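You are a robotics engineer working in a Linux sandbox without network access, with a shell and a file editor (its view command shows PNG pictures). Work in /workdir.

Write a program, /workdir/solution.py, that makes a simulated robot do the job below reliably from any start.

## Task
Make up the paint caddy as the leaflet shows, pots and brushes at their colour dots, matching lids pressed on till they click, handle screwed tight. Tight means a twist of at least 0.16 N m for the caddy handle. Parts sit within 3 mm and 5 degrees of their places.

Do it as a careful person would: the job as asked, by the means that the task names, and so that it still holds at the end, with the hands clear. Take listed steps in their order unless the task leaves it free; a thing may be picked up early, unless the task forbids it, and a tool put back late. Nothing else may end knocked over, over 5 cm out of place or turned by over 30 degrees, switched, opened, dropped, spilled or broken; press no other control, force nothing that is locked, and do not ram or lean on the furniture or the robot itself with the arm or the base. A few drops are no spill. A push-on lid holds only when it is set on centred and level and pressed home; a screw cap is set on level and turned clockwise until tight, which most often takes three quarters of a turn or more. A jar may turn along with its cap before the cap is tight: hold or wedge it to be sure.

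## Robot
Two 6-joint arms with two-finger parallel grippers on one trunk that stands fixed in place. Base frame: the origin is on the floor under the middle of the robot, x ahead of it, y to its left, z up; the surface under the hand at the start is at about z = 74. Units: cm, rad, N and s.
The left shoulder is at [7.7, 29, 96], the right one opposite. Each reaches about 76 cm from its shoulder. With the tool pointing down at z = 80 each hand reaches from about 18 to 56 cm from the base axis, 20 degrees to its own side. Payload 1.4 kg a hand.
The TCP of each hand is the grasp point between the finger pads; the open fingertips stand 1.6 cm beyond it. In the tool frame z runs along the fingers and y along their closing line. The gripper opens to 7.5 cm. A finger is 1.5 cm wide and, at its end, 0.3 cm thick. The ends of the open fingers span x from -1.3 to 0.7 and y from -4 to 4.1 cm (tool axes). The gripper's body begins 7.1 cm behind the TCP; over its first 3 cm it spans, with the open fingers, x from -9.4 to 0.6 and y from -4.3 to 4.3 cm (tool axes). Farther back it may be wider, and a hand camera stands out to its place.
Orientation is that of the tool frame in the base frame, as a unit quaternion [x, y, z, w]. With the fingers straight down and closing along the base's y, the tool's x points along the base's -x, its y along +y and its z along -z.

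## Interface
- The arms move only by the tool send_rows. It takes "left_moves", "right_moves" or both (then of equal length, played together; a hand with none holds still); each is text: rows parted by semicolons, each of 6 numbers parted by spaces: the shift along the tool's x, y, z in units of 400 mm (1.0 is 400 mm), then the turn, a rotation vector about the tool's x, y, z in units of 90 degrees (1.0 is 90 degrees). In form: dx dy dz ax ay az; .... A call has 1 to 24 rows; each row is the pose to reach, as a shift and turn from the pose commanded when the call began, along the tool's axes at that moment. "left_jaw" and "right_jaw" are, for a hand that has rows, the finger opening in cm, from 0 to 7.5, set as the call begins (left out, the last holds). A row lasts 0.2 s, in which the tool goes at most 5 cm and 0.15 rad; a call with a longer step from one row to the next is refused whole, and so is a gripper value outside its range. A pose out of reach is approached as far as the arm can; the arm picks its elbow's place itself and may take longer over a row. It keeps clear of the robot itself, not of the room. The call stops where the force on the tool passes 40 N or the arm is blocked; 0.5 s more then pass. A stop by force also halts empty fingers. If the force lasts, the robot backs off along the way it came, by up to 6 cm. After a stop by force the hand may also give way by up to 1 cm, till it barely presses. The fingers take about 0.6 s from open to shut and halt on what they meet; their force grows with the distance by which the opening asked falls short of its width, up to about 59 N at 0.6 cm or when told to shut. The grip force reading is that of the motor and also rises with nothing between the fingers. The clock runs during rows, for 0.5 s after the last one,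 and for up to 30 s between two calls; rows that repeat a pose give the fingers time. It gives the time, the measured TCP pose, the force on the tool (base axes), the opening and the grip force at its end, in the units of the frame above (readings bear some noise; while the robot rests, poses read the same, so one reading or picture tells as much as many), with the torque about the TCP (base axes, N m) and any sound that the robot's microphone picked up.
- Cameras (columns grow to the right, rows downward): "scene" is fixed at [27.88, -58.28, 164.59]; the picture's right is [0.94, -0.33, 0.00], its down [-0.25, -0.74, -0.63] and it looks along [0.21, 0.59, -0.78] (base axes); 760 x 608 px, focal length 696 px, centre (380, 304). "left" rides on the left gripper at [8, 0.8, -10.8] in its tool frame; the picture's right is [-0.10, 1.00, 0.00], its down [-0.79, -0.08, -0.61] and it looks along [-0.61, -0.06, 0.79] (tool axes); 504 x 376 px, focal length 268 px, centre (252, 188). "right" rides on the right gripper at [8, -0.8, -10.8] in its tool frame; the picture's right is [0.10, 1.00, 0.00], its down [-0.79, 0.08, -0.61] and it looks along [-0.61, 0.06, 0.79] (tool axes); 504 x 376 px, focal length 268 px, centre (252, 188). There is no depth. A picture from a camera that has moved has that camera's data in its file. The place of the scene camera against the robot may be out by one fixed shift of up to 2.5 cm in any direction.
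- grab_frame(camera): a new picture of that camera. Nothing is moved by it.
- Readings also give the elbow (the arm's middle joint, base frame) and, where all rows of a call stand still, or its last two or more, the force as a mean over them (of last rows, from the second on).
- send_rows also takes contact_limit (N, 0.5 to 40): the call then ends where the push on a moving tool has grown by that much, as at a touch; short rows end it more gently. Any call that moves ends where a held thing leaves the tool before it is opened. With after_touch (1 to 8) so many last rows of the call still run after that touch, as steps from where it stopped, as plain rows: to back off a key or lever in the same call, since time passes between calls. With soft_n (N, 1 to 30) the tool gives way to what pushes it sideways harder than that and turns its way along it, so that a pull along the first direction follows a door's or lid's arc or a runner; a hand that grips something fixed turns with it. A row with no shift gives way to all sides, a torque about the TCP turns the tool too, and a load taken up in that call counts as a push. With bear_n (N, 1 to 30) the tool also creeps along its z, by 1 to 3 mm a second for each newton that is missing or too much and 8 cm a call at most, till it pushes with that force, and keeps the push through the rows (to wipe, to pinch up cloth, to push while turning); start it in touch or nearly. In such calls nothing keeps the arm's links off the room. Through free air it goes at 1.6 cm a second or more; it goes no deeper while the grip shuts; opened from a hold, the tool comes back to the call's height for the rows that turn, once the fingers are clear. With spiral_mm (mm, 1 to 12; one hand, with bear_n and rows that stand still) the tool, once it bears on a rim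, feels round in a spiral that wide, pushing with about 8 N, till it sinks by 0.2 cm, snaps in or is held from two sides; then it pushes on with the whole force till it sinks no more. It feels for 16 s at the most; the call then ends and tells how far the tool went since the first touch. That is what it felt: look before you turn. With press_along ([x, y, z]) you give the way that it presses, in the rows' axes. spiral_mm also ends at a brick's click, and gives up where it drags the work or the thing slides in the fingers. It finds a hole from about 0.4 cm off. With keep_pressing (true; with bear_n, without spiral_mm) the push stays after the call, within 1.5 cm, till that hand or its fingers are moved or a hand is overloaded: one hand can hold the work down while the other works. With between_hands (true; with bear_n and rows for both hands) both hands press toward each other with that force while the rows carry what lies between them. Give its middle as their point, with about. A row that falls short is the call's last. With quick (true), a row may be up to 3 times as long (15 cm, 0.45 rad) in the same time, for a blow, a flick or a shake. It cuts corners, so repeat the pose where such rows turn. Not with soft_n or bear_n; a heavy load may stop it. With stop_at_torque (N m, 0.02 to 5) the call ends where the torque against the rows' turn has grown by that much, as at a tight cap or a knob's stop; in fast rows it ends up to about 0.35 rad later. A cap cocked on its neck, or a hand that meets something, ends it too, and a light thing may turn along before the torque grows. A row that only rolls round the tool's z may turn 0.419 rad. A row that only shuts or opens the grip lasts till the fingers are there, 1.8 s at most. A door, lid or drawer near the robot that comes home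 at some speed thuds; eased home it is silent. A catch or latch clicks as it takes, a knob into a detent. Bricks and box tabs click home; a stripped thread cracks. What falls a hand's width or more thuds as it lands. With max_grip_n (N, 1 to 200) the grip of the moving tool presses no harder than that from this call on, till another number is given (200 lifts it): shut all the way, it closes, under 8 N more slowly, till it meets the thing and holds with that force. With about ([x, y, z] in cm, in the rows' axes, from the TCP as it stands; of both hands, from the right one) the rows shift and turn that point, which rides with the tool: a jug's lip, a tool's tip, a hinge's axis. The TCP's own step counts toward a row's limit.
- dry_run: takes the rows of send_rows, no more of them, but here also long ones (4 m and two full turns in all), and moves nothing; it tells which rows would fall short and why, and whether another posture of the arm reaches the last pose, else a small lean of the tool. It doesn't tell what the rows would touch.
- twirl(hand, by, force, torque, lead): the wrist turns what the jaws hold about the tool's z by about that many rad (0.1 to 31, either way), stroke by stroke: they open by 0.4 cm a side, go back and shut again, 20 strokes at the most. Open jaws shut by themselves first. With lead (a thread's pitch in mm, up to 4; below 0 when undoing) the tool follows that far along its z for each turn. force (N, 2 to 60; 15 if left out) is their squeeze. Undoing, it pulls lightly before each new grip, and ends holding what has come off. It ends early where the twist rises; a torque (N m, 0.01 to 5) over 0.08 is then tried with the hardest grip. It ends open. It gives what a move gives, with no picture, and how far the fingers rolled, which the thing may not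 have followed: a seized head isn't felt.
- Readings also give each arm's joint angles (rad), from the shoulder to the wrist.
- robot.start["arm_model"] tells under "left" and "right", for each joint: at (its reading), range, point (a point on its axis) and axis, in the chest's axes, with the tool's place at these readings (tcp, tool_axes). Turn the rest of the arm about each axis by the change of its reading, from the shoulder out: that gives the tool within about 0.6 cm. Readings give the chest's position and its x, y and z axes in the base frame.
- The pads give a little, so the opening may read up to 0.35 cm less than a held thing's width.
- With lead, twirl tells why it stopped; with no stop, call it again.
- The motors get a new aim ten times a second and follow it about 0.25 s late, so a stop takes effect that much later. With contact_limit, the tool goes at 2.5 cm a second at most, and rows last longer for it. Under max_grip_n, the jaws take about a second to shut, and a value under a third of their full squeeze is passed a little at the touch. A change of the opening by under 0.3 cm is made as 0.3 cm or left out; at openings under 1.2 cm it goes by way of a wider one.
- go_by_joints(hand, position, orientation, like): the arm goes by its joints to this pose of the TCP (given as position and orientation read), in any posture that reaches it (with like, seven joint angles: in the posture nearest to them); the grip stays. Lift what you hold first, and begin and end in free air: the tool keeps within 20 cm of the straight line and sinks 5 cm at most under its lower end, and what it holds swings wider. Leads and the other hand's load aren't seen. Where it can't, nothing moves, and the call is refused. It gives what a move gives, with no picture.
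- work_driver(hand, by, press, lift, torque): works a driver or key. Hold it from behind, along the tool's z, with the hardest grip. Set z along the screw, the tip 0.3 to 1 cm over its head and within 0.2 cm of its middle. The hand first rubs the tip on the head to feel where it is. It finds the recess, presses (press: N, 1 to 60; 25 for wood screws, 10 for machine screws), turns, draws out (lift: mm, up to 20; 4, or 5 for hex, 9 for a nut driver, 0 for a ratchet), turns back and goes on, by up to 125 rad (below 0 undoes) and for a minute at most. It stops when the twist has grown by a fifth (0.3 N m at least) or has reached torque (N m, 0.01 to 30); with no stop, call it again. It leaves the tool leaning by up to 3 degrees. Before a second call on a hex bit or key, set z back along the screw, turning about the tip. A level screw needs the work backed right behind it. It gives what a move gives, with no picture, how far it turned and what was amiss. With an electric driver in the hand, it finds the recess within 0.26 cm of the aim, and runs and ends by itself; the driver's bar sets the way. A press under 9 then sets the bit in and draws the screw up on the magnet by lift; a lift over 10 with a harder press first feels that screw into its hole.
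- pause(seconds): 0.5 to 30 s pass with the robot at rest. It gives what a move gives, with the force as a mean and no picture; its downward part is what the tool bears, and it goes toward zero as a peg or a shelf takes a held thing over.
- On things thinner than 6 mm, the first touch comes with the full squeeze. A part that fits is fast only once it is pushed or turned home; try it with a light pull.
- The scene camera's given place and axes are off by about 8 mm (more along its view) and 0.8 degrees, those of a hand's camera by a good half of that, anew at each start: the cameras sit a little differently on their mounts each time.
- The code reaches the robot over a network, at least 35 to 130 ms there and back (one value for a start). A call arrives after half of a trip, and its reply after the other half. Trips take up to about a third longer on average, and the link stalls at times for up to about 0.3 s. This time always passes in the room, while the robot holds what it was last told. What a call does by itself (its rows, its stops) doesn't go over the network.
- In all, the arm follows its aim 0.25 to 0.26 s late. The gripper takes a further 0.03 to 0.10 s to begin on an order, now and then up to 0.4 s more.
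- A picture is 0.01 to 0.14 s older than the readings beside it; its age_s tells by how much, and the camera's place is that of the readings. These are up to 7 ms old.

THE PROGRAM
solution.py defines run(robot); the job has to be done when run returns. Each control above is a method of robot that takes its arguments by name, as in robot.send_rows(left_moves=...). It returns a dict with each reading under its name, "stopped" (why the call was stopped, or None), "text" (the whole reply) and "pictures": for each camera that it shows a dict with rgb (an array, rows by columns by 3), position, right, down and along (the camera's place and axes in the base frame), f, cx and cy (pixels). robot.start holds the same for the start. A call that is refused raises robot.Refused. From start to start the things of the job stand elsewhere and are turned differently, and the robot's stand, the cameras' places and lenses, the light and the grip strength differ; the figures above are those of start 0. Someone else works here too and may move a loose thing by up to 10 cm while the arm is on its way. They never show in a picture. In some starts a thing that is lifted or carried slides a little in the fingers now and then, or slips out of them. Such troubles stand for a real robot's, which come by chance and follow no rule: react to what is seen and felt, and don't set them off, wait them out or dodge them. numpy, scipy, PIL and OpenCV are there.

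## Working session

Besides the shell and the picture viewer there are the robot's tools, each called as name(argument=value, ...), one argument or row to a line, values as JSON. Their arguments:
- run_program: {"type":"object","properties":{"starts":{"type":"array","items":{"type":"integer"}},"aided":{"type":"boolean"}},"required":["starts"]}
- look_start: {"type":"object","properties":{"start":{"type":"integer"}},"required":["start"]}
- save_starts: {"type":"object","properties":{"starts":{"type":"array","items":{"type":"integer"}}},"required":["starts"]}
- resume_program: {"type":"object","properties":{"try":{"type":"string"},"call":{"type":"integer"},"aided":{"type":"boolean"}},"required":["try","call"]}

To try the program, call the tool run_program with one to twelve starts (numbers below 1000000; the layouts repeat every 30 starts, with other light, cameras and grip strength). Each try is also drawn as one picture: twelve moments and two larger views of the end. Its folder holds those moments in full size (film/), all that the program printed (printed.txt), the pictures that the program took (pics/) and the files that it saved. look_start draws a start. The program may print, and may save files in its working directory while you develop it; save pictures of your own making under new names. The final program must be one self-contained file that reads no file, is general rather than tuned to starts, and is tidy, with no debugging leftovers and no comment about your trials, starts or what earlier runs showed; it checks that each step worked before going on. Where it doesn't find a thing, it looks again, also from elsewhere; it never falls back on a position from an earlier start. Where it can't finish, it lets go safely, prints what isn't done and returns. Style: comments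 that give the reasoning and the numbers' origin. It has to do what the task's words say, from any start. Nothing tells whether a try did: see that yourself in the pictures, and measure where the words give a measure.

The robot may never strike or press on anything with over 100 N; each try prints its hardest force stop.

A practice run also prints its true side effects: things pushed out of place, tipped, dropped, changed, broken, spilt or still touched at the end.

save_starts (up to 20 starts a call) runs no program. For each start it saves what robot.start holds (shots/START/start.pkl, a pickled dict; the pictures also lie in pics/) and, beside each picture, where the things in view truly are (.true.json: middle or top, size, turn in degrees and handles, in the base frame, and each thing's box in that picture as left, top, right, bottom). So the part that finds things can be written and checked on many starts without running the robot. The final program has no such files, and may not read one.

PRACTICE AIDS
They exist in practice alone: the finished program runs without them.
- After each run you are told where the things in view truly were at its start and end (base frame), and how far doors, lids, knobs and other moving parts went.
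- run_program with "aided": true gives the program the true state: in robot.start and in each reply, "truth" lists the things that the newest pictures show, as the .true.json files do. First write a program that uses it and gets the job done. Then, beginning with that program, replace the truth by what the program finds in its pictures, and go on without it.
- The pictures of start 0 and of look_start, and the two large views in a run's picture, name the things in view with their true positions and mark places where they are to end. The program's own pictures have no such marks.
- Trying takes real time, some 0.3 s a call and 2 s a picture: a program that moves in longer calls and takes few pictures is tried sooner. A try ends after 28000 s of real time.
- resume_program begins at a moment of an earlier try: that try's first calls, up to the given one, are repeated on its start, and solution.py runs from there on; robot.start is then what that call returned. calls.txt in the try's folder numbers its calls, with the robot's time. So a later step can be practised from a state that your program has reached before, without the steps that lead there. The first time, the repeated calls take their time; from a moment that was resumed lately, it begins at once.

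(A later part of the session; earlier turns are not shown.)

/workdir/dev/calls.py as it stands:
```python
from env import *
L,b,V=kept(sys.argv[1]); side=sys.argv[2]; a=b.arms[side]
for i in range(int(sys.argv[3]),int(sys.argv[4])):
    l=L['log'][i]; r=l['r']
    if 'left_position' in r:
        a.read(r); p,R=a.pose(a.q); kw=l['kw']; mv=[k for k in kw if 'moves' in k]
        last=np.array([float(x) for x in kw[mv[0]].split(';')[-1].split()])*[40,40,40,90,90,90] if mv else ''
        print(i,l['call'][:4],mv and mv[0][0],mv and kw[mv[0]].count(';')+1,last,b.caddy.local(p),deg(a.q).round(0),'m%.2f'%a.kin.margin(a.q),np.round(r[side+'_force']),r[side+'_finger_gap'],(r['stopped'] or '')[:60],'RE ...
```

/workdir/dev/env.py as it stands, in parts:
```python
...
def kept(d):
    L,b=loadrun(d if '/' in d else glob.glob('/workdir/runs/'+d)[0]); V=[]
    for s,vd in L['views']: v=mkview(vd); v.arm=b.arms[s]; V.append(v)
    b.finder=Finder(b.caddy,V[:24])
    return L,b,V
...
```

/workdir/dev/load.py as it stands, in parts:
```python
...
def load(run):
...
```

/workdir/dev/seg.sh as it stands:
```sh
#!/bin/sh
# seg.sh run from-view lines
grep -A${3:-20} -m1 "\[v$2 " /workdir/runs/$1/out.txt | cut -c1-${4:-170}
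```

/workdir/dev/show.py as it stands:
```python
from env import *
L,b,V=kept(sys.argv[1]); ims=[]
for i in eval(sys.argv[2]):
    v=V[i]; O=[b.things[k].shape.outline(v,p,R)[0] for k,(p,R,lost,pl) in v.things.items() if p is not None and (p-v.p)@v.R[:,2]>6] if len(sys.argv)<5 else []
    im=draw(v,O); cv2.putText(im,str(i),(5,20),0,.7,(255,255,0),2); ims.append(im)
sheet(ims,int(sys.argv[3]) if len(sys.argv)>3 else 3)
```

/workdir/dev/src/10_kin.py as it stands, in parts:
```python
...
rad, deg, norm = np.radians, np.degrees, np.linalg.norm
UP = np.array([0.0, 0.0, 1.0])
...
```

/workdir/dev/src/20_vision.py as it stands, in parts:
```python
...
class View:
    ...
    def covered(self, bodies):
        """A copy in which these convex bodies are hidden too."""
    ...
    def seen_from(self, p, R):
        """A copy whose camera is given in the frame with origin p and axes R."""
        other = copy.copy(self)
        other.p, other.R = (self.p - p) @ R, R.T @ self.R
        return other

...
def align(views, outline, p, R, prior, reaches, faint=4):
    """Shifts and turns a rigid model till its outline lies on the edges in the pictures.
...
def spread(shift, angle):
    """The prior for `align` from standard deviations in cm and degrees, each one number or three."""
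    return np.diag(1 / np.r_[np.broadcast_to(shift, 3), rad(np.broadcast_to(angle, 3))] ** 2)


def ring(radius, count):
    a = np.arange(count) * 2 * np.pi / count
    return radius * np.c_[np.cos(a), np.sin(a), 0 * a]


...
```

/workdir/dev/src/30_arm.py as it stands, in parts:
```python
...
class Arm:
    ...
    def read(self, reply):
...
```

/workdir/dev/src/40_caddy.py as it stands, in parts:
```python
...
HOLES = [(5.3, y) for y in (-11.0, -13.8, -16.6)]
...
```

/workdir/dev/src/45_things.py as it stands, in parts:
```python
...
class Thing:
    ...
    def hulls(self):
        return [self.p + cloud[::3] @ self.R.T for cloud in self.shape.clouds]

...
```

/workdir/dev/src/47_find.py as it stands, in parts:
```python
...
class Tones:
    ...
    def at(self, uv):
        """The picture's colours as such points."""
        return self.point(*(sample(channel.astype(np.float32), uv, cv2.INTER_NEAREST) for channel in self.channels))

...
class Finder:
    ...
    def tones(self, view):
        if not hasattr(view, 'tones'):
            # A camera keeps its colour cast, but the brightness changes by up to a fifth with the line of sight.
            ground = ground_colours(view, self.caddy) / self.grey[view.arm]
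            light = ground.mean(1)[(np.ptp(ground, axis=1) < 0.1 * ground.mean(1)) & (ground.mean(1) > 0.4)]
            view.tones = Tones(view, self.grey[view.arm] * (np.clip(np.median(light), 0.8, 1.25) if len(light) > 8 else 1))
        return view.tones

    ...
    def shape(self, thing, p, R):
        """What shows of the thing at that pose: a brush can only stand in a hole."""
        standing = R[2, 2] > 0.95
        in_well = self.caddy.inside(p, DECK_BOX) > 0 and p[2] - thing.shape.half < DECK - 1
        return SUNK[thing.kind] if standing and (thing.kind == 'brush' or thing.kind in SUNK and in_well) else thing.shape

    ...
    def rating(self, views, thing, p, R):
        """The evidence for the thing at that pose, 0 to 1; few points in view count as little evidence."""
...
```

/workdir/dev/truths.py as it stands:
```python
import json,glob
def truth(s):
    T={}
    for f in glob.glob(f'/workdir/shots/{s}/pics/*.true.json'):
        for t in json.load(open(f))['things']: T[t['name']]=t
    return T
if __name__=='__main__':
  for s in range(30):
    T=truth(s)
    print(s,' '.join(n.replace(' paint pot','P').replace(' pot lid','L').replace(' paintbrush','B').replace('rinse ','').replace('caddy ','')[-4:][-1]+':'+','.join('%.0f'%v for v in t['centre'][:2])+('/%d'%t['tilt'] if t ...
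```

View /workdir/v/m.png

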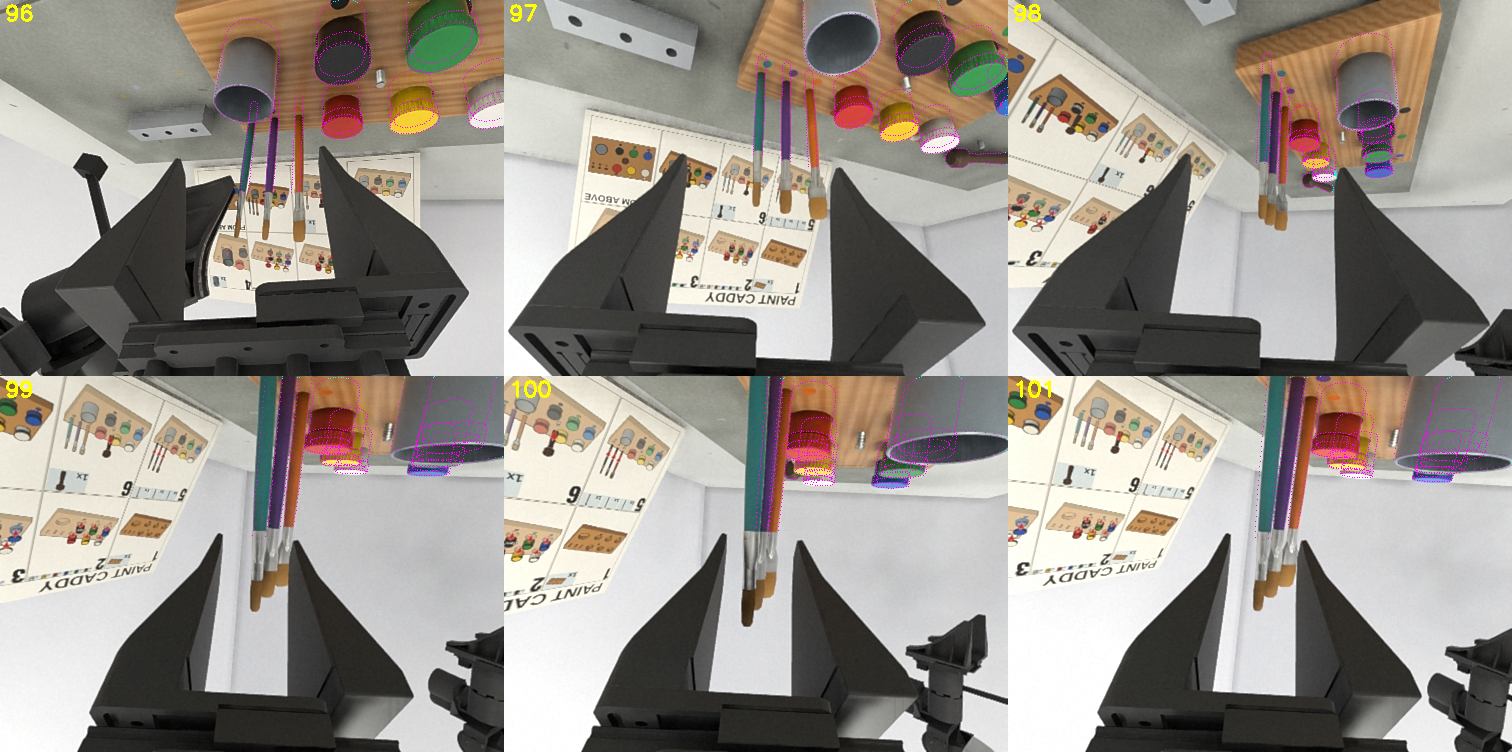

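```bash
cd /workdir/dev; ./seg.sh 023_start134 67 50 | cut -c1-170; python show.py 023_start134 "(70,71,72,74)" 2
```

```text
  [v67 c347]  in place? red lid 71 89 0.54 [ 0.02 -0.07  0.08] [ 0.01 -0.02  1.  ]
    TRUE [ 0.1 -0.1  2.1] tilt 0 yaw -60.0 [79.9, 81.0]
== red lid True clock 572
blue lid plan 6.4 right 0.03 50 0 1 None
  [v68 c351]  confirm 0.88 [ 0.28  0.06 -0.16] [-0.03  0.19 -9.67]
  at [ 0.14 -0.04 -0.01] gap 3.85 26.5
  [v69 c359]  held 51 51 [-0.11  0.03  0.02] [ 0.   0.1 -0. ]
  [v70 c362]  held 52 52 [-0.03 -0.01  0.05] [-0.   0.2 -0. ]
  over [-0.25  0.02  1.5 ] [ 0.4 -8.2  0.3]
    [-0.54  0.05  0.35] [ 0.4 -7.4  0.2]
    [-0.02  0.11  0.38] [ 0.4 -8.1  0.3]
    [ 0.47 -0.04  0.57] [ 0.5 -1.6  0. ]
  in [ 0.47 -0.04  0.57] [ 0.5 -1.6  0. ]
the blue lid does not go over the neck of its pot
  [v71 c373]  held 50 51 [ 0.07 -0.   -0.12] [-0.   1.5  0. ]
  [v72 c376]  held 52 53 [ 0.06  0.01 -0.09] [-0.   0.2  0.1]
  over [-0.25 -0.04  1.43] [ 0.2 -8.3 -0. ]
    [-0.38 -0.04  0.42] [ 0.2 -7.7 -0.1]
    [-0.02  0.02  0.45] [ 0.3 -7.9  0.1]
    [0.58 0.06 0.6 ] [ 0.3 -2.   0.3]
  in [0.58 0.06 0.6 ] [ 0.3 -2.   0.3]
the blue lid does not go over the neck of its pot
  [v73 c387]  held 52 53 [ 0.06  0.03 -0.02] [-0.   2.5  0. ]
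  [v74 c390]  held 52 53 [-0.04 -0.02  0.07] [-0.  -0.  -0.1]
  over [-0.21 -0.04  1.39] [-0.  -8.3  0.1]
    [-0.45  0.05  0.35] [-0.  -7.6  0.1]
    [-0.06  0.07  0.38] [ 0.2 -7.8  0.3]
    [0.2  0.24 0.56] [ 0.6 -1.2  0.5]
  in [0.2  0.24 0.56] [ 0.6 -1.2  0.5]
the blue lid does not go over the neck of its pot
  [v75 c400]  held 52 52 [ 0.01 -0.02 -0.07] [-0.1  0.2  0.1]
  [v76 c403]  held 48 51 [-0.03 -0.01  0.04] [ 0.  -0.2 -0. ]
  down [-0.03  0.09 -0.06]
blue lid plan 6.4 left 0.03 45 340 1 None
  caddy shift 0.56 [-0.46 -0.29  0.08] 94 98 118
  [v77 c414]  confirm 0.90 [ 0.78 -0.3  -0.06] [ 0.15  0.06 -0.71]
blue lid plan 6.5 right 0.03 50 30 1 None
  [v78 c419]  confirm 0.87 [-0.66  0.43 -0.03] [ -0.05  -0.   -10.25]
  at [ 0.06 -0.04 -0.01] gap 3.74 26.4
  [v79 c428]  held 56 58 [ 0.03  0.01 -0.17] [ 0.2 -0.2 -0.2]
  [v80 c431]  held 51 51 [-0.04  0.    0.06] [-0.1  0.1  0.2]
  over [-0.33 -0.07  1.32] [ 0.4 -7.9  0.1]
    [-0.45  0.04  0.34] [ 0.4 -7.4  0.1]
    [0.1  0.21 0.45] [ 0.4 -7.7  0.3]
    [0.44 0.03 0.59] [ 0.6 -1.6  0.3]
  in [0.44 0.03 0.59] [ 0.6 -1.6  0.3]
the blue lid does not go over the neck of its pot
  [v81 c444]  held 51 51 [-0.02  0.    0.04] [ 0. -0. -0.]
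  [v82 c447]  held 51 51 [-0.01  0.    0.01] [-0. -0.  0.]
  over [-0.23  0.03  1.34] [ 0.2 -8.2  0. ]
    [-0.51  0.05  0.32] [ 0.3 -7.7  0.1]
```

View /workdir/v/m.png

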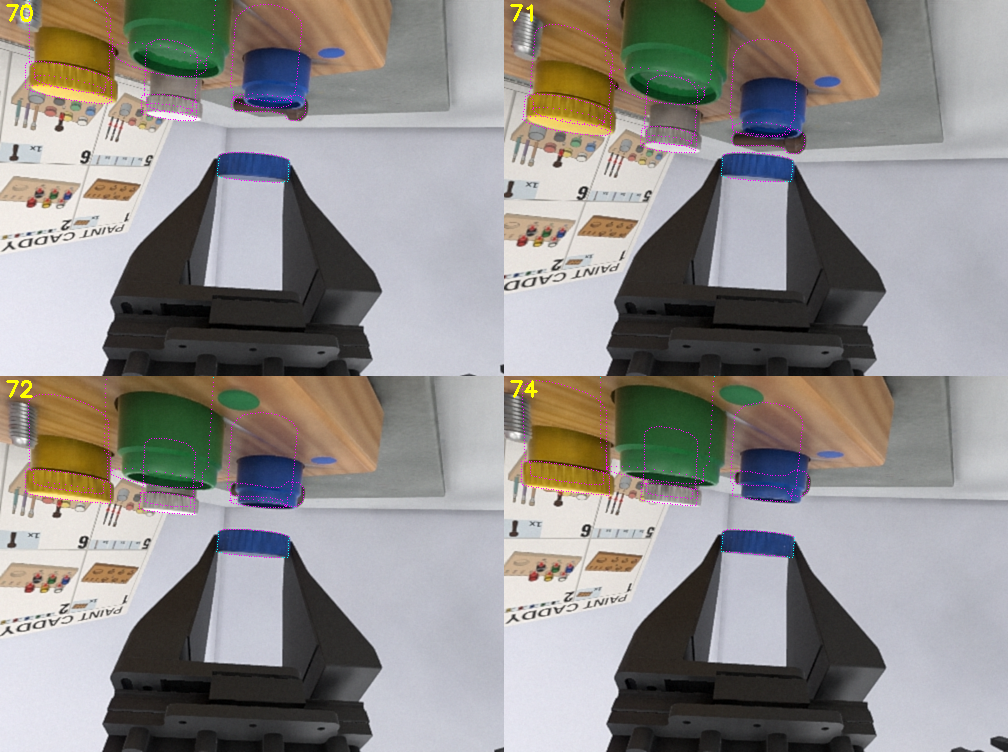

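```bash
cd /workdir/dev; python calls.py 023_start134 right 362 371 | cut -c1-170; ./seg.sh 023_start134 82 28 | cut -c1-150;  ./seg.sh 023_start134 119 100 | cut -c1-170
```

```text
362 send r 7 [ 2.13  0.5   1.25 -1.75 -1.08 -0.07] [-3.57  5.26  4.9 ] [47. 60. 66. -4. -3. -4.] m0.28 [1. 1. 2.] 3.85  
363 send r 6 [ 0.3   0.28 -0.51 -0.9   2.2   0.18] [-3.8   5.33  4.81] [47. 60. 66. -4. -4. -4.] m0.28 [1. 1. 2.] 3.85  
364 send r 3 [ 2.   -0.79  1.16  1.95  0.2  -0.59] [-3.82  5.07  3.68] [47. 61. 67. -5. -4. -4.] m0.29 [-0.  1.  4.] 3.85  
365 send r 4 [-0.79  0.03  0.3  -0.07 -0.01 -0.03] [-3.56  5.48  3.73] [47. 62. 65. -5. -4. -4.] m0.27 [-10. -10.   4.] 3.85  
366 send r 4 [ 0.7   0.03 -0.19 -0.43  9.12  0.02] [-3.05  5.91  3.76] [47. 68. 48. 12. -3. -4.] m0.13 [-7. -8.  2.] 3.85  
367 paus [] []  [-3.06  5.89  3.75] [47. 68. 48. 12. -3. -4.] m0.13 [-7. -8.  2.] 3.85  
368 paus [] []  [-3.07  5.89  3.74] [47. 68. 48. 12. -3. -4.] m0.13 [-7. -7.  2.] 3.85  
369 send r 1 [-3.75 -0.21 -1.06 -0.01 -5.84  0.09] [-2.99  5.9   3.86] [47. 68. 48. 12. -3. -4.] m0.13 [-4. -4.  0.] 3.85  
370 send r 7 [-4.21 -0.11 -3.08  0.09 -1.33 -0.08] [-3.19  5.69  5.53] [47. 67. 46. 17. -3. -4.] m0.11 [-1. -1. -4.] 3.85  
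  [v82 c447]  held 51 51 [-0.01  0.    0.01] [-0. -0.  0.]
  over [-0.23  0.03  1.34] [ 0.2 -8.2  0. ]
    [-0.51  0.05  0.32] [ 0.3 -7.7  0.1]
    [-0.03  0.15  0.33] [ 0.3 -8.3  0.2]
    [0.46 0.18 0.58] [ 0.6 -1.7  0.4]
  in [0.46 0.18 0.58] [ 0.6 -1.7  0.4]
the blue lid does not go over the neck of its pot
  [v83 c457]  held 51 51 [-0.    0.01  0.  ] [ 0. -0. -0.]
  [v84 c460]  held 51 51 [-0. -0.  0.] [-0.  0.  0.]
  over [-0.23  0.    1.31] [ 0.3 -8.4  0.1]
    [-0.47  0.11  0.27] [ 0.3 -7.5  0.2]
    [0.06 0.14 0.26] [ 0.4 -8.2  0.4]
    [0.14 0.47 0.11] [ 0.6 -0.8  0.6]
  in [0.14 0.47 0.11] [ 0.6 -0.8  0.6]
  pressed 13 [ 0.12 -0.09 -0.14] [ 0.01 -0.01  1.  ] True
  [v85 c471]  in place? blue lid 76 85 0.52 [-0.42  0.24  0.08] [0.01 0.01 1.  ]
    TRUE [0.1 0.1 2.1] tilt 0 yaw -54.0 [79.9, 81.0]
  caddy shift 0.72 [-0.53  0.04 -0.04] 75 74 76
  [v86 c474]  caddy shift 0.61 [-0.48  0.01 -0.04] 58 61 66
  [v87 c477]  in place? blue lid 106 118 0.69 [0.14 0.18 0.01] [0. 0. 1.]
    TRUE [0.1 0.1 2.1] tilt 0 yaw -54.0 [79.9, 81.0]
== blue lid True clock 775
green lid plan 4.1 left 0.03 35 310 1 None
  [v88 c483]  confirm 0.86 [ 0.88 -0.24 -0.19] [ 0.23 -0.1  -3.32]
green lid plan 4.5 left 0.03 35 310 1 None
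  [v89 c486]  confirm 0.87 [ 0.1  -0.04 -0.06] [ 0.03 -0.23  0.92]
  at [0.07 0.03 0.12] gap 3.77 26.4
  [v90 c495]  held 66 69 [-0.03  0.   -0.16] [ 0.3  0.6 -0.2]
  [v91 c498]  held 63 69 [ 0.03 -0.02 -0.05] [ 0.2  0.2 -0.1]
  [v118 c673]  [v119 c676]  watched 2 91 123 [-0.2   0.17  0.11] [0.07 0.02 0.14] [array([ 12., -20.,  -6.]), array([26., -7., -9.])] mid [-0.05  0.18  9.87]
    TRUE [ 1.3 -0.2  9.6] tilt 0 yaw -27.0 [79.6, 96.4]
  over [ 0.04 -0.01  0.65] [-0.07  0.07 -0.09]
  in [ 0.21 -0.18  0.35] [0. 0. 6.]
  in [ 0.3  -0.26  0.42] [-0.  0.  4.]
  [v120 c684]  [v121 c687]  watched 2 89 118 [-0.19  0.12  0.32] [-0.28 -0.17  0.2 ] [array([ 14., -19.,  -6.]), array([26., -7., -9.])] mid [-0.23  0.1   9.84]
    TRUE [ 1.3 -0.4  9.3] tilt 1 yaw -26.0 [79.3, 96.1]
  over [ 0.3  -0.05  0.77] [-0.35 -0.24  0.28]
  in [ 0.55 -0.08  0.66] [0. 0. 5.]
  in [ 0.76 -0.39  0.68] [-5. -2.  4.]
  [v122 c698]  [v123 c701]  watched 2 86 108 [ 0.17 -0.32  0.35] [-0.01 -0.16  0.19] [array([ 14., -19.,  -6.]), array([27., -7., -8.])] mid [ 0.16 -0.04 10.06]
    TRUE [ 1.6 -0.4  9.2] tilt 0 yaw -25.0 [79.2, 96.0]
  over [-0.06 -0.14  1.  ] [-0.4  -0.39  0.16]
  in [ 0.07 -0.44  0.97] [ 0. -1.  6.]
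  in [ 0.21 -0.53  1.02] [-3. -1.  6.]
  [v124 c712]  [v125 c715]  watched 2 88 114 [-0.13  0.24  0.14] [0.04 0.45 0.2 ] [array([ 14., -19.,  -6.]), array([26., -7., -9.])] mid [-0.09  0.11  9.94]
    TRUE [ 1.4 -0.4  9. ] tilt 1 yaw -25.0 [79.0, 95.8]
  over [0.35 0.03 1.2 ] [-0.52 -0.74  0.23]
  in [ 0.49 -0.05  1.09] [ 0. -1.  6.]
  in [ 0.54 -0.21  1.13] [ 1. -1.  5.]
  [v126 c726]  [v127 c729]  watched 2 89 112 [-0.02 -0.01 -0.07] [-0.12 -0.14  0.2 ] [array([ 14., -19.,  -6.]), array([26., -7., -9.])] mid [-0.09 -0.05  9.81]
    TRUE [ 1.4 -0.5  8.9] tilt 0 yaw -25.0 [78.9, 95.7]
  over [ 0.19 -0.36  1.16] [-0.46 -0.43  0.18]
  in [ 0.51 -0.5   1.03] [ 1. -1.  7.]
  in [ 0.56 -0.59  1.06] [-0. -1.  6.]
the teal brush did not go into its place
  [v128 c742]  held 31 60 [0.18 0.16 0.04] [-0.3  0.3  0.4]
  [v129 c745]  held 21 66 [ 0.56 -0.02  0.42] [-0.3 -0.2  0.6]
  [v130 c749]  [v131 c752]  watched 2 73 114 [-0.57 -0.43 -0.62] [-0.53 -0.02 -0.04] [array([  6., -24.,  -4.]), array([ 22., -19.,  -6.])] mid [-0.66 -0.61  9.08]
    TRUE [ 0.5 -1.5  9.6] tilt 1 yaw -65.0 [79.6, 96.4]
  over [0.01 0.04 0.49] [0.17 0.07 0.29]
  in [-0.37 -0.06 -0.54] [0. 1. 5.]
  in [-0.01 -0.06 -0.5 ] [-1. -1.  4.]
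  [v132 c762]  [v133 c765]  watched 2 71 124 [-0.15  0.23 -0.35] [0.69 0.67 0.08] [array([  9., -24.,  -1.]), array([ 24., -19.,  -3.])] mid [-0.21  0.04  9.18]
    TRUE [ 1.2 -1.1 10.3] tilt 0 yaw -65.0 [80.3, 97.1]
  over [0.16 0.01 0.67] [ 0.14 -0.61 -0.04]
  in [-0.59  0.04 -0.91] [-1. -0.  4.]
  in [-0.26 -0.07 -0.87] [-2. -2.  2.]
  in [ 0.52 -0.08 -0.97] [-2.  0.  8.]
  in [ 1.03 -0.14 -1.06] [-4. -1. 10.]
the teal brush sticks in its hole
  [v134 c780]  held 23 74 [-0.27 -0.01 -0.06] [-0.2  0.2  0.2]
  [v135 c783]  held 23 70 [ 0.02  0.03 -0.02] [-0.3  4.9  0.6]
  [v136 c787]  [v137 c790]  watched 2 52 90 [-0.15 -0.22 -0.04] [4.7  0.05 0.17] [array([  7., -24.,  -4.]), array([ 23., -19.,  -5.])] mid [-0.24 -0.29  9.45]
    TRUE [ 1.1 -1.4  9.9] tilt 5 yaw -64.0 [79.9, 96.8]
  over [-0.01  0.    0.51] [ 0.1  -0.1   0.39]
  in [-0.5  -0.   -0.89] [1. 1. 4.]
  in [-0.28 -0.02 -0.84] [-0. -0.  3.]
  in [ 0.53 -0.03 -0.98] [-1. -1.  8.]
  in [ 1.18 -0.23 -1.47] [ 3. -0.  3.]
the teal brush sticks in its hole
  [v138 c804]  held 26 73 [-0.09  0.03  0.05] [-0.6 -0.   1.1]
the right arm was stopped: out of reach
  [v139 c813]  held 4 73 [ 0.11 -0.   -0.01] [-0.1 -0.5  0.3]
the right arm was stopped: out of reach
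the left arm was stopped: out of reach
the right arm was stopped: out of reach
the right arm was stopped: out of reach
the left arm was stopped: out of reach
the right arm was stopped: out of reach
the right arm was stopped: out of reach
the right arm was stopped: out of reach
== teal brush False clock 1352
  [v140 c843]  held 2 73 [-0.01  0.02 -0.06] [-0.6  0.3  1. ]
  down [-0.1   0.17  0.43]
the right arm was stopped: out of reach
the left arm was stopped: out of reach
the right arm was stopped: out of reach
brown handle plan 9.2 left 4.1 -50 340 2 (array([51., 33., 76.]), array([-0.5 ,  0.86,  0.06]))
  [v141 c862]  confirm 0.50 [0.08 0.18 0.3 ] [ 0.24 -0.49 -0.06]
  at [-0.04 -0.01  0.12] gap 3.03 42.9
  [v142 c869]  held 55 56 [ 0.09 -0.01  0.21] [ 0.1 -0.   0.2]
  [v143 c872]  held 56 57 [-0.01  0.01 -0.  ] [-0.1 -0.2 -0. ]
  down [-0.15 -0.12  0.26]
brown handle plan 5.1 left 4.1 65 120 1 None
  [v144 c882]  confirm 0.78 [ 0.11 -0.48  0.51] [-4.01  0.89  0.51]
  at [0.03 0.04 0.11] gap 3.03 41.9
  [v145 c890]  held 119 119 [-0.13 -0.04  0.11] [ 0.3 -0.2 -0.5]
  [v146 c894]  held 112 119 [ 0.01  0.   -0.  ] [-0.2 -0.3  0. ]
  [v147 c898]  [v148 c901]  watched 2 115 115 [ 0.1  -0.02 -0.02] [-1.42 -2.86  0.02] [array([22., 22., -5.]), array([  7.,  27., -12.])] mid [ 0.05 -0.15  8.21]
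  over [-0.09  0.07  0.28] [ 0.08 -0.    0.  ]
  in [-0.2   0.03 -0.61] [1. 0. 4.]
  in [-0.14  0.12 -0.92] [-2.  1.  2.]
  caddy shift 0.59 [-0.47  0.06  0.03] 89 91 97
  [v149 c911]  [v150 c914]  watched 2 90 90 [ 0.   -0.27  0.16] [ 0.41 -0.53 -0.34] [array([ 19.,  22., -20.]), array([ 5., 29., -9.])] mid [-0.07 -0.1   5.89]
  foot [-0.02 -0.07 -0.76]
  range [ 42.5 -65. ]
  turn 65.0 [0 0 0 0]
  turn 170.0 [ 0.05  0.02 -0.01  0.02]
  turn 275.0 [0.06 0.01 0.06 0.04]
  turn 380.0 [ 0.04  0.01 -0.01  0.01]
  turn 485.0 [ 0.05  0.04 -0.01 -0.01]
  turn 590.0 [0.03 0.03 0.03 0.02]
  turn 695.0 [ 0.    0.05 -0.01 -0.01]
  turn 800.0 [ 0.06  0.01  0.   -0.03]
  turn 905.0 [ 0.01  0.02  0.02 -0.01]
  turn 1010.0 [0.04 0.03 0.03 0.02]
  turn 1115.0 [0.04 0.04 0.   0.  ]
  turn 1220.0 [0.06 0.04 0.02 0.01]
  turn 1325.0 [ 0.06  0.02  0.01 -0.02]
  turn 1430.0 [0.05 0.05 0.11 0.15]
```

```bash
cd /workdir/dev; ./seg.sh 023_start134 115 8 | cut -c1-170; cat show.py; python show.py 023_start134 "(116,117,118,119,130,131)" 3
```

```text
  [v115 c655]  held 58 58 [-0.01  0.01  0.11] [-0. -0. -0.]
  [v116 c659]  [v117 c662]  watched 2 84 111 [-0.75  0.83 -0.09] [-0.59  0.26 -0.03] [array([  8., -23.,  -4.]), array([ 24., -11.,  -8.])] mid [-0.78  0.83  9.86]
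    TRUE [0.3 0.4 9.2] tilt 1 yaw -28.0 [79.2, 96.0]
  over [-0.13 -0.04  0.37] [ 0.06  0.63 -0.32]
  in [ 0.12 -0.05  0.22] [-2. -1.  5.]
  in [ 0.16 -0.19  0.27] [-3. -1.  5.]
  [v118 c673]  [v119 c676]  watched 2 91 123 [-0.2   0.17  0.11] [0.07 0.02 0.14] [array([ 12., -20.,  -6.]), array([26., -7., -9.])] mid [-0.05  0.18  9.87]
    TRUE [ 1.3 -0.2  9.6] tilt 0 yaw -27.0 [79.6, 96.4]
  over [ 0.04 -0.01  0.65] [-0.07  0.07 -0.09]
from env import *
L,b,V=kept(sys.argv[1]); ims=[]
for i in eval(sys.argv[2]):
    v=V[i]; O=[b.things[k].shape.outline(v,p,R)[0] for k,(p,R,lost,pl) in v.things.items() if p is not None and (p-v.p)@v.R[:,2]>6] if len(sys.argv)<5 else []
    im=draw(v,O); cv2.putText(im,str(i),(5,20),0,.7,(255,255,0),2); ims.append(im)
sheet(ims,int(sys.argv[3]) if len(sys.argv)>3 else 3)
```

View /workdir/v/m.png

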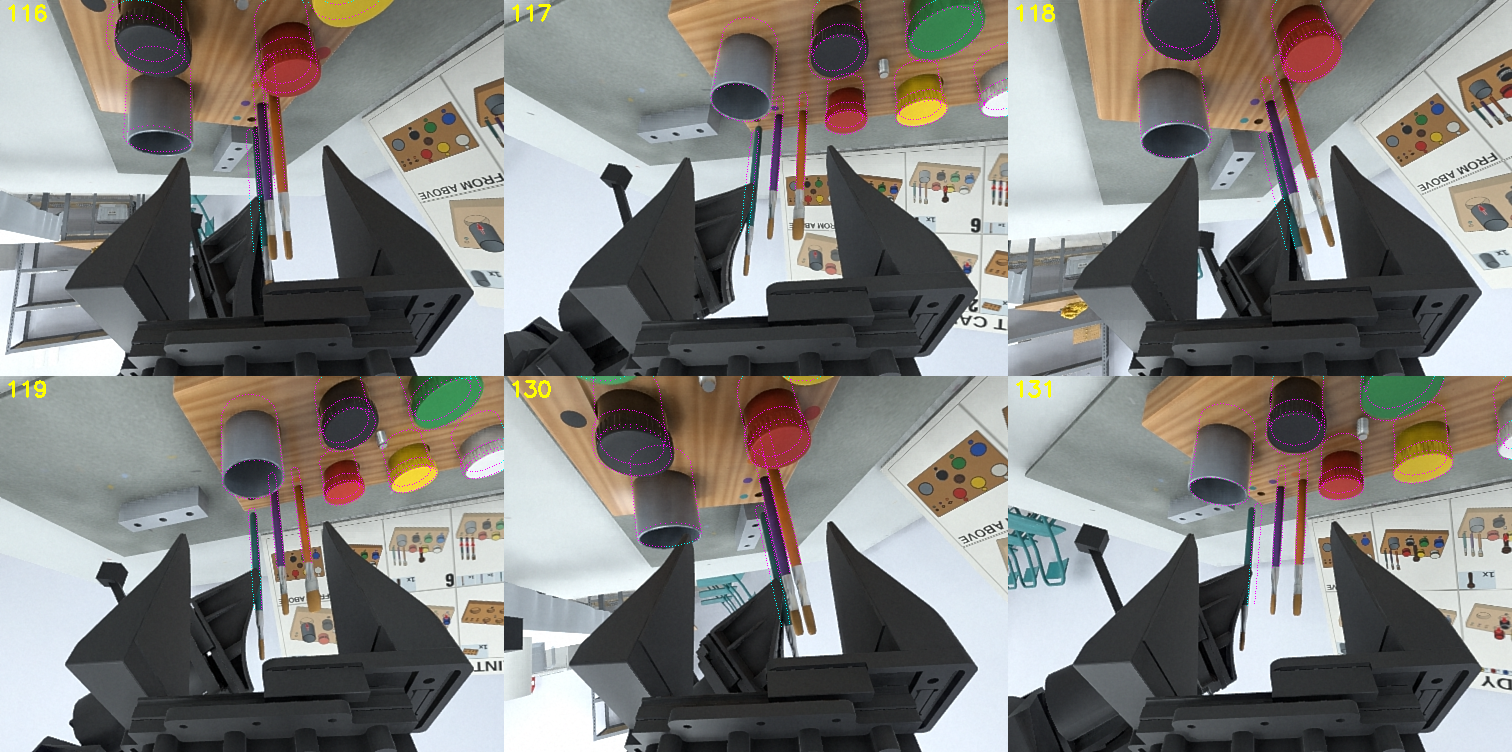

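```bash
cd /workdir/dev; cat env.py; cat src/20_vision.py; sed -n 45,117p src/40_caddy.py; ls ../runs
```

```text
import sys,glob,pickle,time,json
for f in sorted(glob.glob('/workdir/dev/src/[1-8]*.py')): exec(compile(open(f).read(),f,'exec'))
from truths import truth
np.set_printoptions(precision=2,suppress=True,linewidth=200)
DEBUG=0
class Rb:
    def __init__(s,st): s.start=st
def mkview(d):
    v=View.__new__(View); v.__dict__.update(d); 
    if v.rgb.ndim<3: v.rgb=cv2.imdecode(v.rgb,-1); v.hidden=cv2.imdecode(v.hidden,-1)
    v.rgb=v.rgb.astype(np.float32); return v
def loadrun(d):
    L=pickle.load(open(d+'/log.pkl','rb')); b=Bench(Rb(L['start']))
    b.caddy=Caddy(L['caddy'][0][:2],rotvec(L['caddy'][1])[2])
    for s,a in b.arms.items():
        A=L['arms'][s]; a.errors=A['errors']; a.sightings=A['sightings']; a.finger_fit=Fit(*A['ff']) if A['ff'] else None
    return L,b
ORG=np.array([54.7,29.4,DECK])
def survey(d):
    st=int(d.split('start')[1]); T=truth(st); L,b=loadrun(d); X=pickle.load(open(d+'/re.pkl','rb'))
    for s,a in b.arms.items(): a.errors=X['arms'][s]['errors']; a.sightings=X['arms'][s]['sightings']
    off=T['orange paintbrush']['centre'][1]
    for t in T.values(): t['p']=b.caddy.p+b.caddy.R@(np.array(t['centre'])-ORG-[0,off,0])
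    T={n.replace('paint pot','pot').replace('pot lid','lid').replace('paintbrush','brush').replace('rinse','grey').replace('caddy','brown'):t for n,t in T.items()}
    V=[]
    for s,vd in X['V']: v=mkview(vd); v.arm=b.arms[s]; V.append(v)
    return b,V,T
RUNS=sorted(glob.glob('/workdir/runs/009*')+glob.glob('/workdir/runs/010*'))
def kept(d):
    L,b=loadrun(d if '/' in d else glob.glob('/workdir/runs/'+d)[0]); V=[]
    for s,vd in L['views']: v=mkview(vd); v.arm=b.arms[s]; V.append(v)
    b.finder=Finder(b.caddy,V[:24])
    return L,b,V
def draw(v,outl=(),k=1,box=None):
    im=v.rgb.clip(0,255).astype(np.uint8); x0,y0,x1,y1=box or (0,0,im.shape[1],im.shape[0])
    M=np.array([[1/k,0,x0-.5+.5/k],[0,1/k,y0-.5+.5/k]])
    im=cv2.warpAffine(im,M,(int((x1-x0)*k),int((y1-y0)*k)),flags=cv2.INTER_CUBIC|cv2.WARP_INVERSE_MAP)
    for P in outl:
        uv=v.project(P); sh=v.shows(uv)
        for (x,y),s in zip((uv-[x0,y0]+.5)*k-.5,sh): cv2.circle(im,(int(round(x)),int(round(y))),1 if k>1 else 0,(255,0,255) if s else (0,255,255),-1)
    return im
def sheet(ims,n=4,name='m'):
    ims=list(ims)
    while len(ims)%n: ims.append(0*ims[0])
    cv2.imwrite('/workdir/v/%s.png'%name,np.vstack([np.hstack(ims[i:i+n]) for i in range(0,len(ims),n)])[...,::-1])
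def tname(n): return tuple(n.replace('paint pot','pot').replace('pot lid','lid').replace('paintbrush','brush').replace('rinse','grey').replace('caddy','brown').split()[::-1])
def truthat(L,b,call=None):
    T={}
    for r in [L['start']]+[l['r'] for l in L['log'][:call]]:
        for t in r.get('truth') or []:
            if 'block' not in t['name']: T[tname(t['name'])]=dict(t)
    off=[t for t in L['start']['truth'] if t['name']=='orange paintbrush'][0]['centre'][1]
    for t in T.values(): t['p']=b.caddy.p+b.caddy.R@(np.array(t['centre'])-ORG-[0,off,0])
    return T


# ---------------------------------------------------------------- pictures

class View:
    """A picture with the place of its camera; `hidden` marks the pixels that fingers or other things cover."""

    def __init__(self, picture, p=None, R=None):
        if R is None:
            p = np.array(picture['position'])
            R = Rotation.from_matrix(np.c_[picture['right'], picture['down'], picture['along']]).as_matrix()
        self.p, self.R, self.f = p, R, picture['f']
        self.centre = np.array([picture['cx'], picture['cy']]) - 0.5  # array indices count pixel middles
        self.rgb = picture['rgb'].astype(np.float32)
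        self.hidden = np.zeros(self.rgb.shape[:2], np.uint8)

    def project(self, P):
        Q = (P - self.p) @ self.R
        return Q[..., :2] / np.maximum(Q[..., 2:], 0.5) * self.f + self.centre

    def shows(self, uv, border=3):
        height, width = self.hidden.shape
        u, v = np.rint(uv[..., 0]).astype(int), np.rint(uv[..., 1]).astype(int)
        inside = (u >= border) & (u < width - border) & (v >= border) & (v < height - border)
        return inside & (self.hidden[np.clip(v, 0, height - 1), np.clip(u, 0, width - 1)] == 0)

    def cover(self, P, grow=3):
        """Hides what lies behind the convex body round the points P."""
        hull = cv2.convexHull(np.rint(self.project(P)).astype(np.int32))
        cv2.fillConvexPoly(self.hidden, hull, 1)
        cv2.polylines(self.hidden, [hull], True, 1, 2 * grow)

    def covered(self, bodies):
        """A copy in which these convex bodies are hidden too."""
        other = copy.copy(self)
        other.hidden = self.hidden.copy()
        for P in bodies:
            if ((P - self.p) @ self.R[:, 2]).min() > 1:
                other.cover(P)
        return other

    def seen_from(self, p, R):
        """A copy whose camera is given in the frame with origin p and axes R."""
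        other = copy.copy(self)
        other.p, other.R = (self.p - p) @ R, R.T @ self.R
        return other

    def normals(self, P, tangents):
        """Unit normals in the picture of curves through P, on the right hand of their tangents."""
        t = unit(self.project(P + 0.01 * tangents) - self.project(P))
        return np.c_[-t[:, 1], t[:, 0]]


def sample(image, uv, how=cv2.INTER_LINEAR):
    flat = uv.reshape(-1, 1, 2).astype(np.float32)
    step = 30000  # remap takes fewer than 2**15 rows
    parts = [cv2.remap(image, flat[i:i + step], None, how, borderMode=cv2.BORDER_REPLICATE)
             for i in range(0, max(len(flat), 1), step) if len(flat)]
    return np.concatenate(parts or [np.zeros(0)]).reshape(uv.shape[:-1] + image.shape[2:])


# Brightness and two opponent colours. Brightness counts less, as shade and shadow make edges in it alone.
OPPONENT = np.array([[0.577, 0.577, 0.577], [0.707, -0.707, 0], [0.408, 0.408, -0.816]]) * [[0.45], [1], [1]]


def find_edges(view, uv, normals, reach, tint):
    """How far along each normal the best edge lies (px) and its step; `tint` is the colour step looked for, if known."""
    s = np.arange(-reach - 1, reach + 1.01, 0.5)
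    profile = sample(view.rgb, uv[:, None] + s[:, None] * normals[:, None], cv2.INTER_CUBIC)
    step = profile[:, 2:] - profile[:, :-2]
    step = norm(step @ OPPONENT.T, axis=2) if tint is None else np.einsum('ijk,ik->ij', step, tint)
    s = s[1:-1]
    peak = (step[:, 1:-1] >= step[:, 2:]) & (step[:, 1:-1] >= step[:, :-2])
    k = ((step * np.exp(-0.5 * (s / reach) ** 2))[:, 1:-1] * peak).argmax(1) + 1
    i = np.arange(len(k))
    a, b, c = step[i, k - 1], step[i, k], step[i, k + 1]
    return s[k] + np.clip(0.25 * (a - c) / np.minimum(a - 2 * b + c, -1e-6), -0.25, 0.25), b * peak[i, k - 1]


Fit = collections.namedtuple('Fit', 'p R information matched visible')


def align(views, outline, p, R, prior, reaches, faint=4):
    """Shifts and turns a rigid model till its outline lies on the edges in the pictures.

    outline(view, p, R) gives points, their normals in the picture and their colour steps. `prior` is the inverse
    covariance of the shift (cm) and turn (rad) from where it begins. Edges are sought `reaches` px away, round by round.
    """
    p0, R0, information, matched, visible = p, R, prior, 0, 0
    for reach in reaches:
        slopes, misses, visible = [np.zeros((0, 6))], [np.zeros(0)], 0
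        for view in views:
            P, normals, tint = outline(view, p, R)
            uv, depth = view.project(P), (P - view.p) @ view.R[:, 2]
            keep = view.shows(uv) & (depth > 2)
            if not keep.any():
                continue
            P, normals, uv, depth = P[keep], normals[keep], uv[keep], depth[keep]
            miss, step = find_edges(view, uv, normals, reach, None if tint is None else tint[keep])
            push = np.c_[normals * view.f, -np.sum(normals * (uv - view.centre), 1)] / depth[:, None] @ view.R.T
            slopes.append(np.c_[push, np.cross(P - p, push)][step > faint])
            misses.append(miss[step > faint])
            visible += len(P)
        J, miss = np.vstack(slopes), np.concatenate(misses)
        drift, x = np.r_[p - p0, rotvec(R @ R0.T)], np.zeros(6)
        for scale in (reach / 2, reach / 3, reach / 4, reach / 5):
            # Neighbouring edge points share their errors, so each counts as good to 0.8 px and no better.
            weight = 1 / (1 + ((miss - J @ x) / scale) ** 2) / max(0.8, reach / 4) ** 2
            information = (J.T * weight) @ J + prior
            x = np.linalg.solve(information, (J.T * weight) @ miss - prior @ drift)
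        p, R = p + x[:3], turn(x[3:]) @ R
        matched = int(np.sum(np.abs(miss - J @ x) < 0.8))
    return Fit(p, R, information - prior, matched, visible)


def spread(shift, angle):
    """The prior for `align` from standard deviations in cm and degrees, each one number or three."""
    return np.diag(1 / np.r_[np.broadcast_to(shift, 3), rad(np.broadcast_to(angle, 3))] ** 2)


def ring(radius, count):
    a = np.arange(count) * 2 * np.pi / count
    return radius * np.c_[np.cos(a), np.sin(a), 0 * a]


# ---------------------------------------------------------------- the gripper's shape

# One finger in tool axes as (x, distance outward from its pad, z), measured from its outline in the pictures.
FINGER = np.array([
    (-0.3, 0, 1.6), (0.7, 0, 1.6), (-0.3, 0.25, 1.6), (0.7, 0.25, 1.6),
    (0.7, 0, 0.6), (0.7, 0.42, 0.6), (-1.3, 0, 0.55), (-1.3, 0.4, 0.55), (-0.3, 0.45, 0.5),
    (0.7, 0, -0.4), (0.7, 0.6, -0.4), (-2.2, 0, -0.4), (-2.2, 0.6, -0.4), (-0.7, 0.65, -0.4),
    (0.7, 0, -1.7), (0.7, 1.0, -1.7), (-3.1, 0, -1.3), (-3.1, 0.8, -1.3), (-1.2, 1.0, -1.5),
    (0.7, 0, -3), (0.7, 1.5, -3), (-4.9, 0, -3.1), (-4.9, 1.5, -3.1), (-2, 1.7, -3), (-4, 0, -2.2),
    (0.7, 0, -4.6), (0.7, 2.8, -4.6), (-6.7, 0, -4.2), (-6.7, 2.3, -4.2), (-3, 2.8, -4.6), (-5.8, 0, -3.65),
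    (-9, 0, -4.7), (-9, 2.8, -4.7), (-9, 2.8, -6), (0.7, 2.8, -6), (-4, 2.8, -6), (-7.9, 0, -4.45)])
# Stretches of it that stand out against the background: two ends, the side of the background, points on it.
FINGER_EDGES = [((0.7, 0.298, 1.3), (0.7, 0.547, -0.1), 1, 14), ((0.7, 0.595, -0.71), (0.7, 1.271, -2.48), 1, 16),
                ((-0.55, -0.012, 1.34), (-1.2, -0.006, 0.655), -1, 8), ((-1.48, -0.007, 0.365), (-2.92, 0.097, -1.115), -1, 12)]
PALM = np.array([(x, y, -4.7) for x in (0.7, -1.5, -4, -6.5, -9) for y in (-1.5, 0, 1.5)]
                + [(x, y, z) for x in (0.6, -2.7, -6, -9.4) for y in (-4.3, -2, 0, 2, 4.3) for z in (-6, -8.6)])


def finger(side, gap, points=FINGER):
    return (points + [0, gap / 2, 0]) * [1, side, 1]


def finger_outline(view, p, R):
    """The edges of both fingers at the opening of that picture; the fingers are darker than what lies behind."""
    points, tangents = [], []
    for side in (-1, 1):
        for a, b, outward, count in FINGER_EDGES[:4 if view.gap > 2.5 else 2]:
            line = finger(side, view.gap, np.linspace(a, b, count))
            points.append(line)
            tangents.append(np.tile((line[0] - line[1]) * outward * side, (count, 1)))
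    P = p + np.vstack(points) @ R.T
    return P, view.normals(P, np.vstack(tangents) @ R.T), np.full(P.shape, 0.577)

    @staticmethod
    def corners():
        (x0, y0), (x1, y1) = DECK_BOX
        return np.array([[x0, y0, 0], [x1, y0, 0], [x1, y1, 0], [x0, y1, 0]])

    def at(self, xy, z=DECK):
        return self.p + self.R @ np.r_[xy, z - DECK]

    def local(self, P):
        return (P - self.p) @ self.R

    def inside(self, P, box):
        """How far inside a box (in the axes of the caddy's top, or else of the mat) the points lie; below 0 outside."""
        p, R = (self.p, self.R) if box is DECK_BOX else self.mat
        xy = ((P - p) @ R)[..., :2]
        return np.minimum(xy - box[0], box[1] - xy).min(-1)

    def ground(self, P):
        return np.where(self.inside(P, DECK_BOX) > 0, DECK, np.where(self.inside(P, MAT_BOX) > 0, MAT, TABLE))

    def outline(self, view, p, R):
        P, outward = p + self.points @ R.T, self.outward @ R.T
        # The colour steps outward: from a dark well or a dot of whatever colour to wood, and from wood to grey.
        centres = p + np.array([np.r_[c[0], 0] for c in CIRCLES]) @ R.T
        dots = WOOD - sample(view.rgb, view.project(centres))
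        steps = np.where(np.array([c[3] for c in CIRCLES])[:, None], [110, 90, 70], dots)
        tint = unit(np.vstack([steps, [-0.75, 0, 0.66]]))[self.owner]
        # A side that faces the camera is of the same wood as the top, so the edge between them is left out.
        keep = (self.owner >= 0) | (np.sum((view.p - P) * outward, 1) < 0)
        return P[keep], view.normals(P, np.cross(R[:, 2], outward))[keep], tint[keep]

    @staticmethod
    def template(xy):
        """How bright the wood is at points of the caddy's top: 1 on it, less in the wells and 0 beside it."""
        value = np.all((xy > DECK_BOX[0]) & (xy < DECK_BOX[1]), -1).astype(np.float32)
        for centre, radius, _, _ in CIRCLES[:7]:
            value[norm(xy - centre, axis=-1) < radius] = 0.5
        return value

    @classmethod
    def search(cls, view, middle, half, headings):
        """The best match in the picture, laid flat at the caddy's height, within `half` cm of `middle`: score, p, heading."""
        cell, size = 0.4, 21.0
        axis = np.arange(-half - size, half + size, cell)
        flat = np.stack(np.meshgrid(middle[0] + axis, middle[1] + axis, indexing='ij'), -1)
        P = np.concatenate([flat, np.full(flat.shape[:2] + (1,), DECK)], -1)
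        uv = view.project(P)
        shown = view.shows(uv) & ((P - view.p) @ view.R[:, 2] > 2)
        wood = sample((woodiness(view) * view.rgb[..., 0]).astype(np.float32), uv) * shown
        wood = np.minimum(wood / np.percentile(np.r_[wood[wood > 30], 255], 60), 1)
        local = np.stack(np.meshgrid(*[np.arange(-size, size, cell)] * 2, indexing='ij'), -1)
        best = (-np.inf,)
        for heading in headings:
            shape = cls.template(local @ rot('z', heading)[:2, :2])
            # Least squares over the shown pixels, against a picture without any caddy.
            gain = (2 * cv2.matchTemplate(wood.astype(np.float32), shape, cv2.TM_CCORR)
                    - cv2.matchTemplate(shown.astype(np.float32), shape ** 2, cv2.TM_CCORR)) / np.sum(shape ** 2)
            i, j = np.unravel_index(gain.argmax(), gain.shape)
            if gain[i, j] > best[0]:
                best = gain[i, j], flat[i, j] + size, heading
        return best

    def measure(self, view, rough):
        """Fits the caddy in a picture; `rough` when the camera's place may be off by centimetres and degrees."""
        if not rough:
            return align([view], self.outline, self.p, self.R, spread(0.6, 1.2), (7, 4, 3, 2, 2), 7)
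        heading = rotvec(self.R)[2]
        _, xy, heading = self.search(view, self.p, 12, heading + rad(np.arange(-12, 13, 2)))
        p = np.r_[xy, DECK]
        fits = [align([view], self.outline, view.p + scale * (p - view.p), rot('z', heading), spread(3, 6),
                      (14, 12, 10, 8, 6, 4, 3, 2, 2), 7) for scale in (1, 0.93, 1.07)]
        return max(fits, key=lambda fit: fit.matched)
009_start0
009_start2
010_start10
010_start13
010_start20
010_start22
010_start23
010_start25
010_start27
010_start28
010_start29
010_start3
010_start4
010_start8
018_start101
018_start102
018_start103
018_start104
018_start105
018_start108
018_start109
019_start120
019_start121
019_start122
019_start123
019_start124
019_start125
019_start126
019_start127
019_start128
019_start129
020_start0
022_start130
022_start133
023_start131
023_start132
023_start134
023_start135
023_start136
023_start137
023_start138
023_start139
023_start140
023_start141
```

```bash
cd /workdir/dev; cat > t70.py <<'E'
from env import *
import re
def reg(b,v):
    c=v.cad or (b.caddy.p,b.caddy.R)
    return v.seen_from(*c).seen_from(-b.caddy.R.T@b.caddy.p,b.caddy.R.T)
out=[]
for d in sorted(glob.glob('/workdir/runs/019*')+glob.glob('/workdir/runs/02[23]*')):
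    lines=open(d+'/out.txt').read().split('\n'); ev=[]; name=None
    for i,l in enumerate(lines):
        m=re.match(r'(?:\s*\[v\d+ c\d+\])*(\w+) (\w+) plan',l)
        if m: name=(m[2],m[1])
        if 'watched' in l and 'TRUE' in lines[i+1]:
            n=int(l.split('watched ')[1][0]); vs=[int(x) for x in re.findall(r'\[v(\d+) ',' '.join(lines[max(i-3,0):i+1]))][-n:]
            ev.append((name,vs,np.array(lines[i+1].split('[')[1].split(']')[0].split(),float),l))
    if not ev: continue
    L,b,V=kept(d)
    for name,vs,T,l in ev:
        th=b.things[name]; W=[V[i] for i in vs]; p,R=W[-1].things[name][:2]
        known=[]
        for k,(q,A,lost,pl) in W[-1].things.items():
            if k!=name and q is not None and not lost: t=b.things[k]; t.p,t.R=q,A; known.append(t)
        for v in W: b.finder.tones(v)
        W=[reg(b,v.covered([h for t in known if norm((t.p-v.p)[:2])<norm((p-v.p)[:2]) for h in t.hulls()])) for v in W]
        home=min(HOLES,key=lambda h:norm((b.caddy.at(h)-p)[:2])); true=b.caddy.at(home)+b.caddy.R@T
        starts=[0*UP]+list(ring(0.5,4))+[0.6*UP,-0.6*UP,-1.2*UP]+list(ring(1.1,8))+list(ring(1.7,10))
        fits=[align(W,th.shape.outline,p+s,R,spread(0.5,3),(7,5,3,2,2)) for s in starts]
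        rows=[(f.matched,f.visible,b.finder.rating(W,th,f.p,f.R),norm(f.p-p),*(b.caddy.R.T@(f.p-true))) for f in fits]
        out.append((d.split('/')[-1],name,vs,np.array(rows)))
pickle.dump(out,open('t70.pkl','wb'))
E
time python t70.py; cat > t71.py <<'E'
import pickle,numpy as np
np.set_printoptions(precision=2,suppress=True,linewidth=200)
out=pickle.load(open('t70.pkl','rb'))
for label,n,f in (('old',8,lambda r:r[:,0]-10*r[:,3]),('wide',26,lambda r:r[:,0]-10*r[:,3]),('col',26,lambda r:r[:,0]+100*r[:,2]-10*r[:,3]),('col16',16,lambda r:r[:,0]+100*r[:,2]-10*r[:,3]),('col2',26,lambda r:r[:,0]+200*r[:,2]-5*r[:,3])):
    E=np.array([r[:n][f(r[:n]).argmax()] for *_,r in out]); e=np.hypot(E[:,4],E[:,5])
    print(label,len(e),np.percentile(e,[50,75,90]),(e>.4).sum(),'z',np.percentile(abs(E[:,6]),[50,75,90]))
    if label in('col',):
        for o,x,k in zip(out,E,e):
            if k>.35 or x[0]<.85*x[1]: print('  ',o[0],o[1][1],o[2],x)
E
python t71.py
```

```text
old 85 [0.1  0.14 0.23] 5 z [0.13 0.21 0.42]
wide 85 [0.1  0.16 0.48] 9 z [0.13 0.21 0.57]
col 85 [0.1  0.14 0.19] 3 z [0.11 0.18 0.22]
   019_start123 orange [175, 176] [ 42.   148.     0.     0.47   0.54   0.     0.51]
   019_start123 teal [301, 302] [36.   75.    0.    1.43  0.3   1.23 -0.07]
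   019_start125 teal [102, 103] [ 91.   112.     0.71   0.78  -0.11   0.11  -1.13]
   023_start134 teal [132, 133] [72.   87.    0.56  1.07 -0.11  0.11 -1.43]
   023_start134 teal [136, 137] [47.   56.    0.64  1.33 -0.1   0.07 -0.87]
   023_start138 brown [99, 100] [106.   107.     0.54   0.19  -5.32   7.82   0.05]
col16 85 [0.1  0.14 0.19] 3 z [0.11 0.19 0.26]
col2 85 [0.1  0.14 0.19] 4 z [0.13 0.21 1.01]
real	0m43.214s
user	0m41.826s
sys	0m1.303s
```

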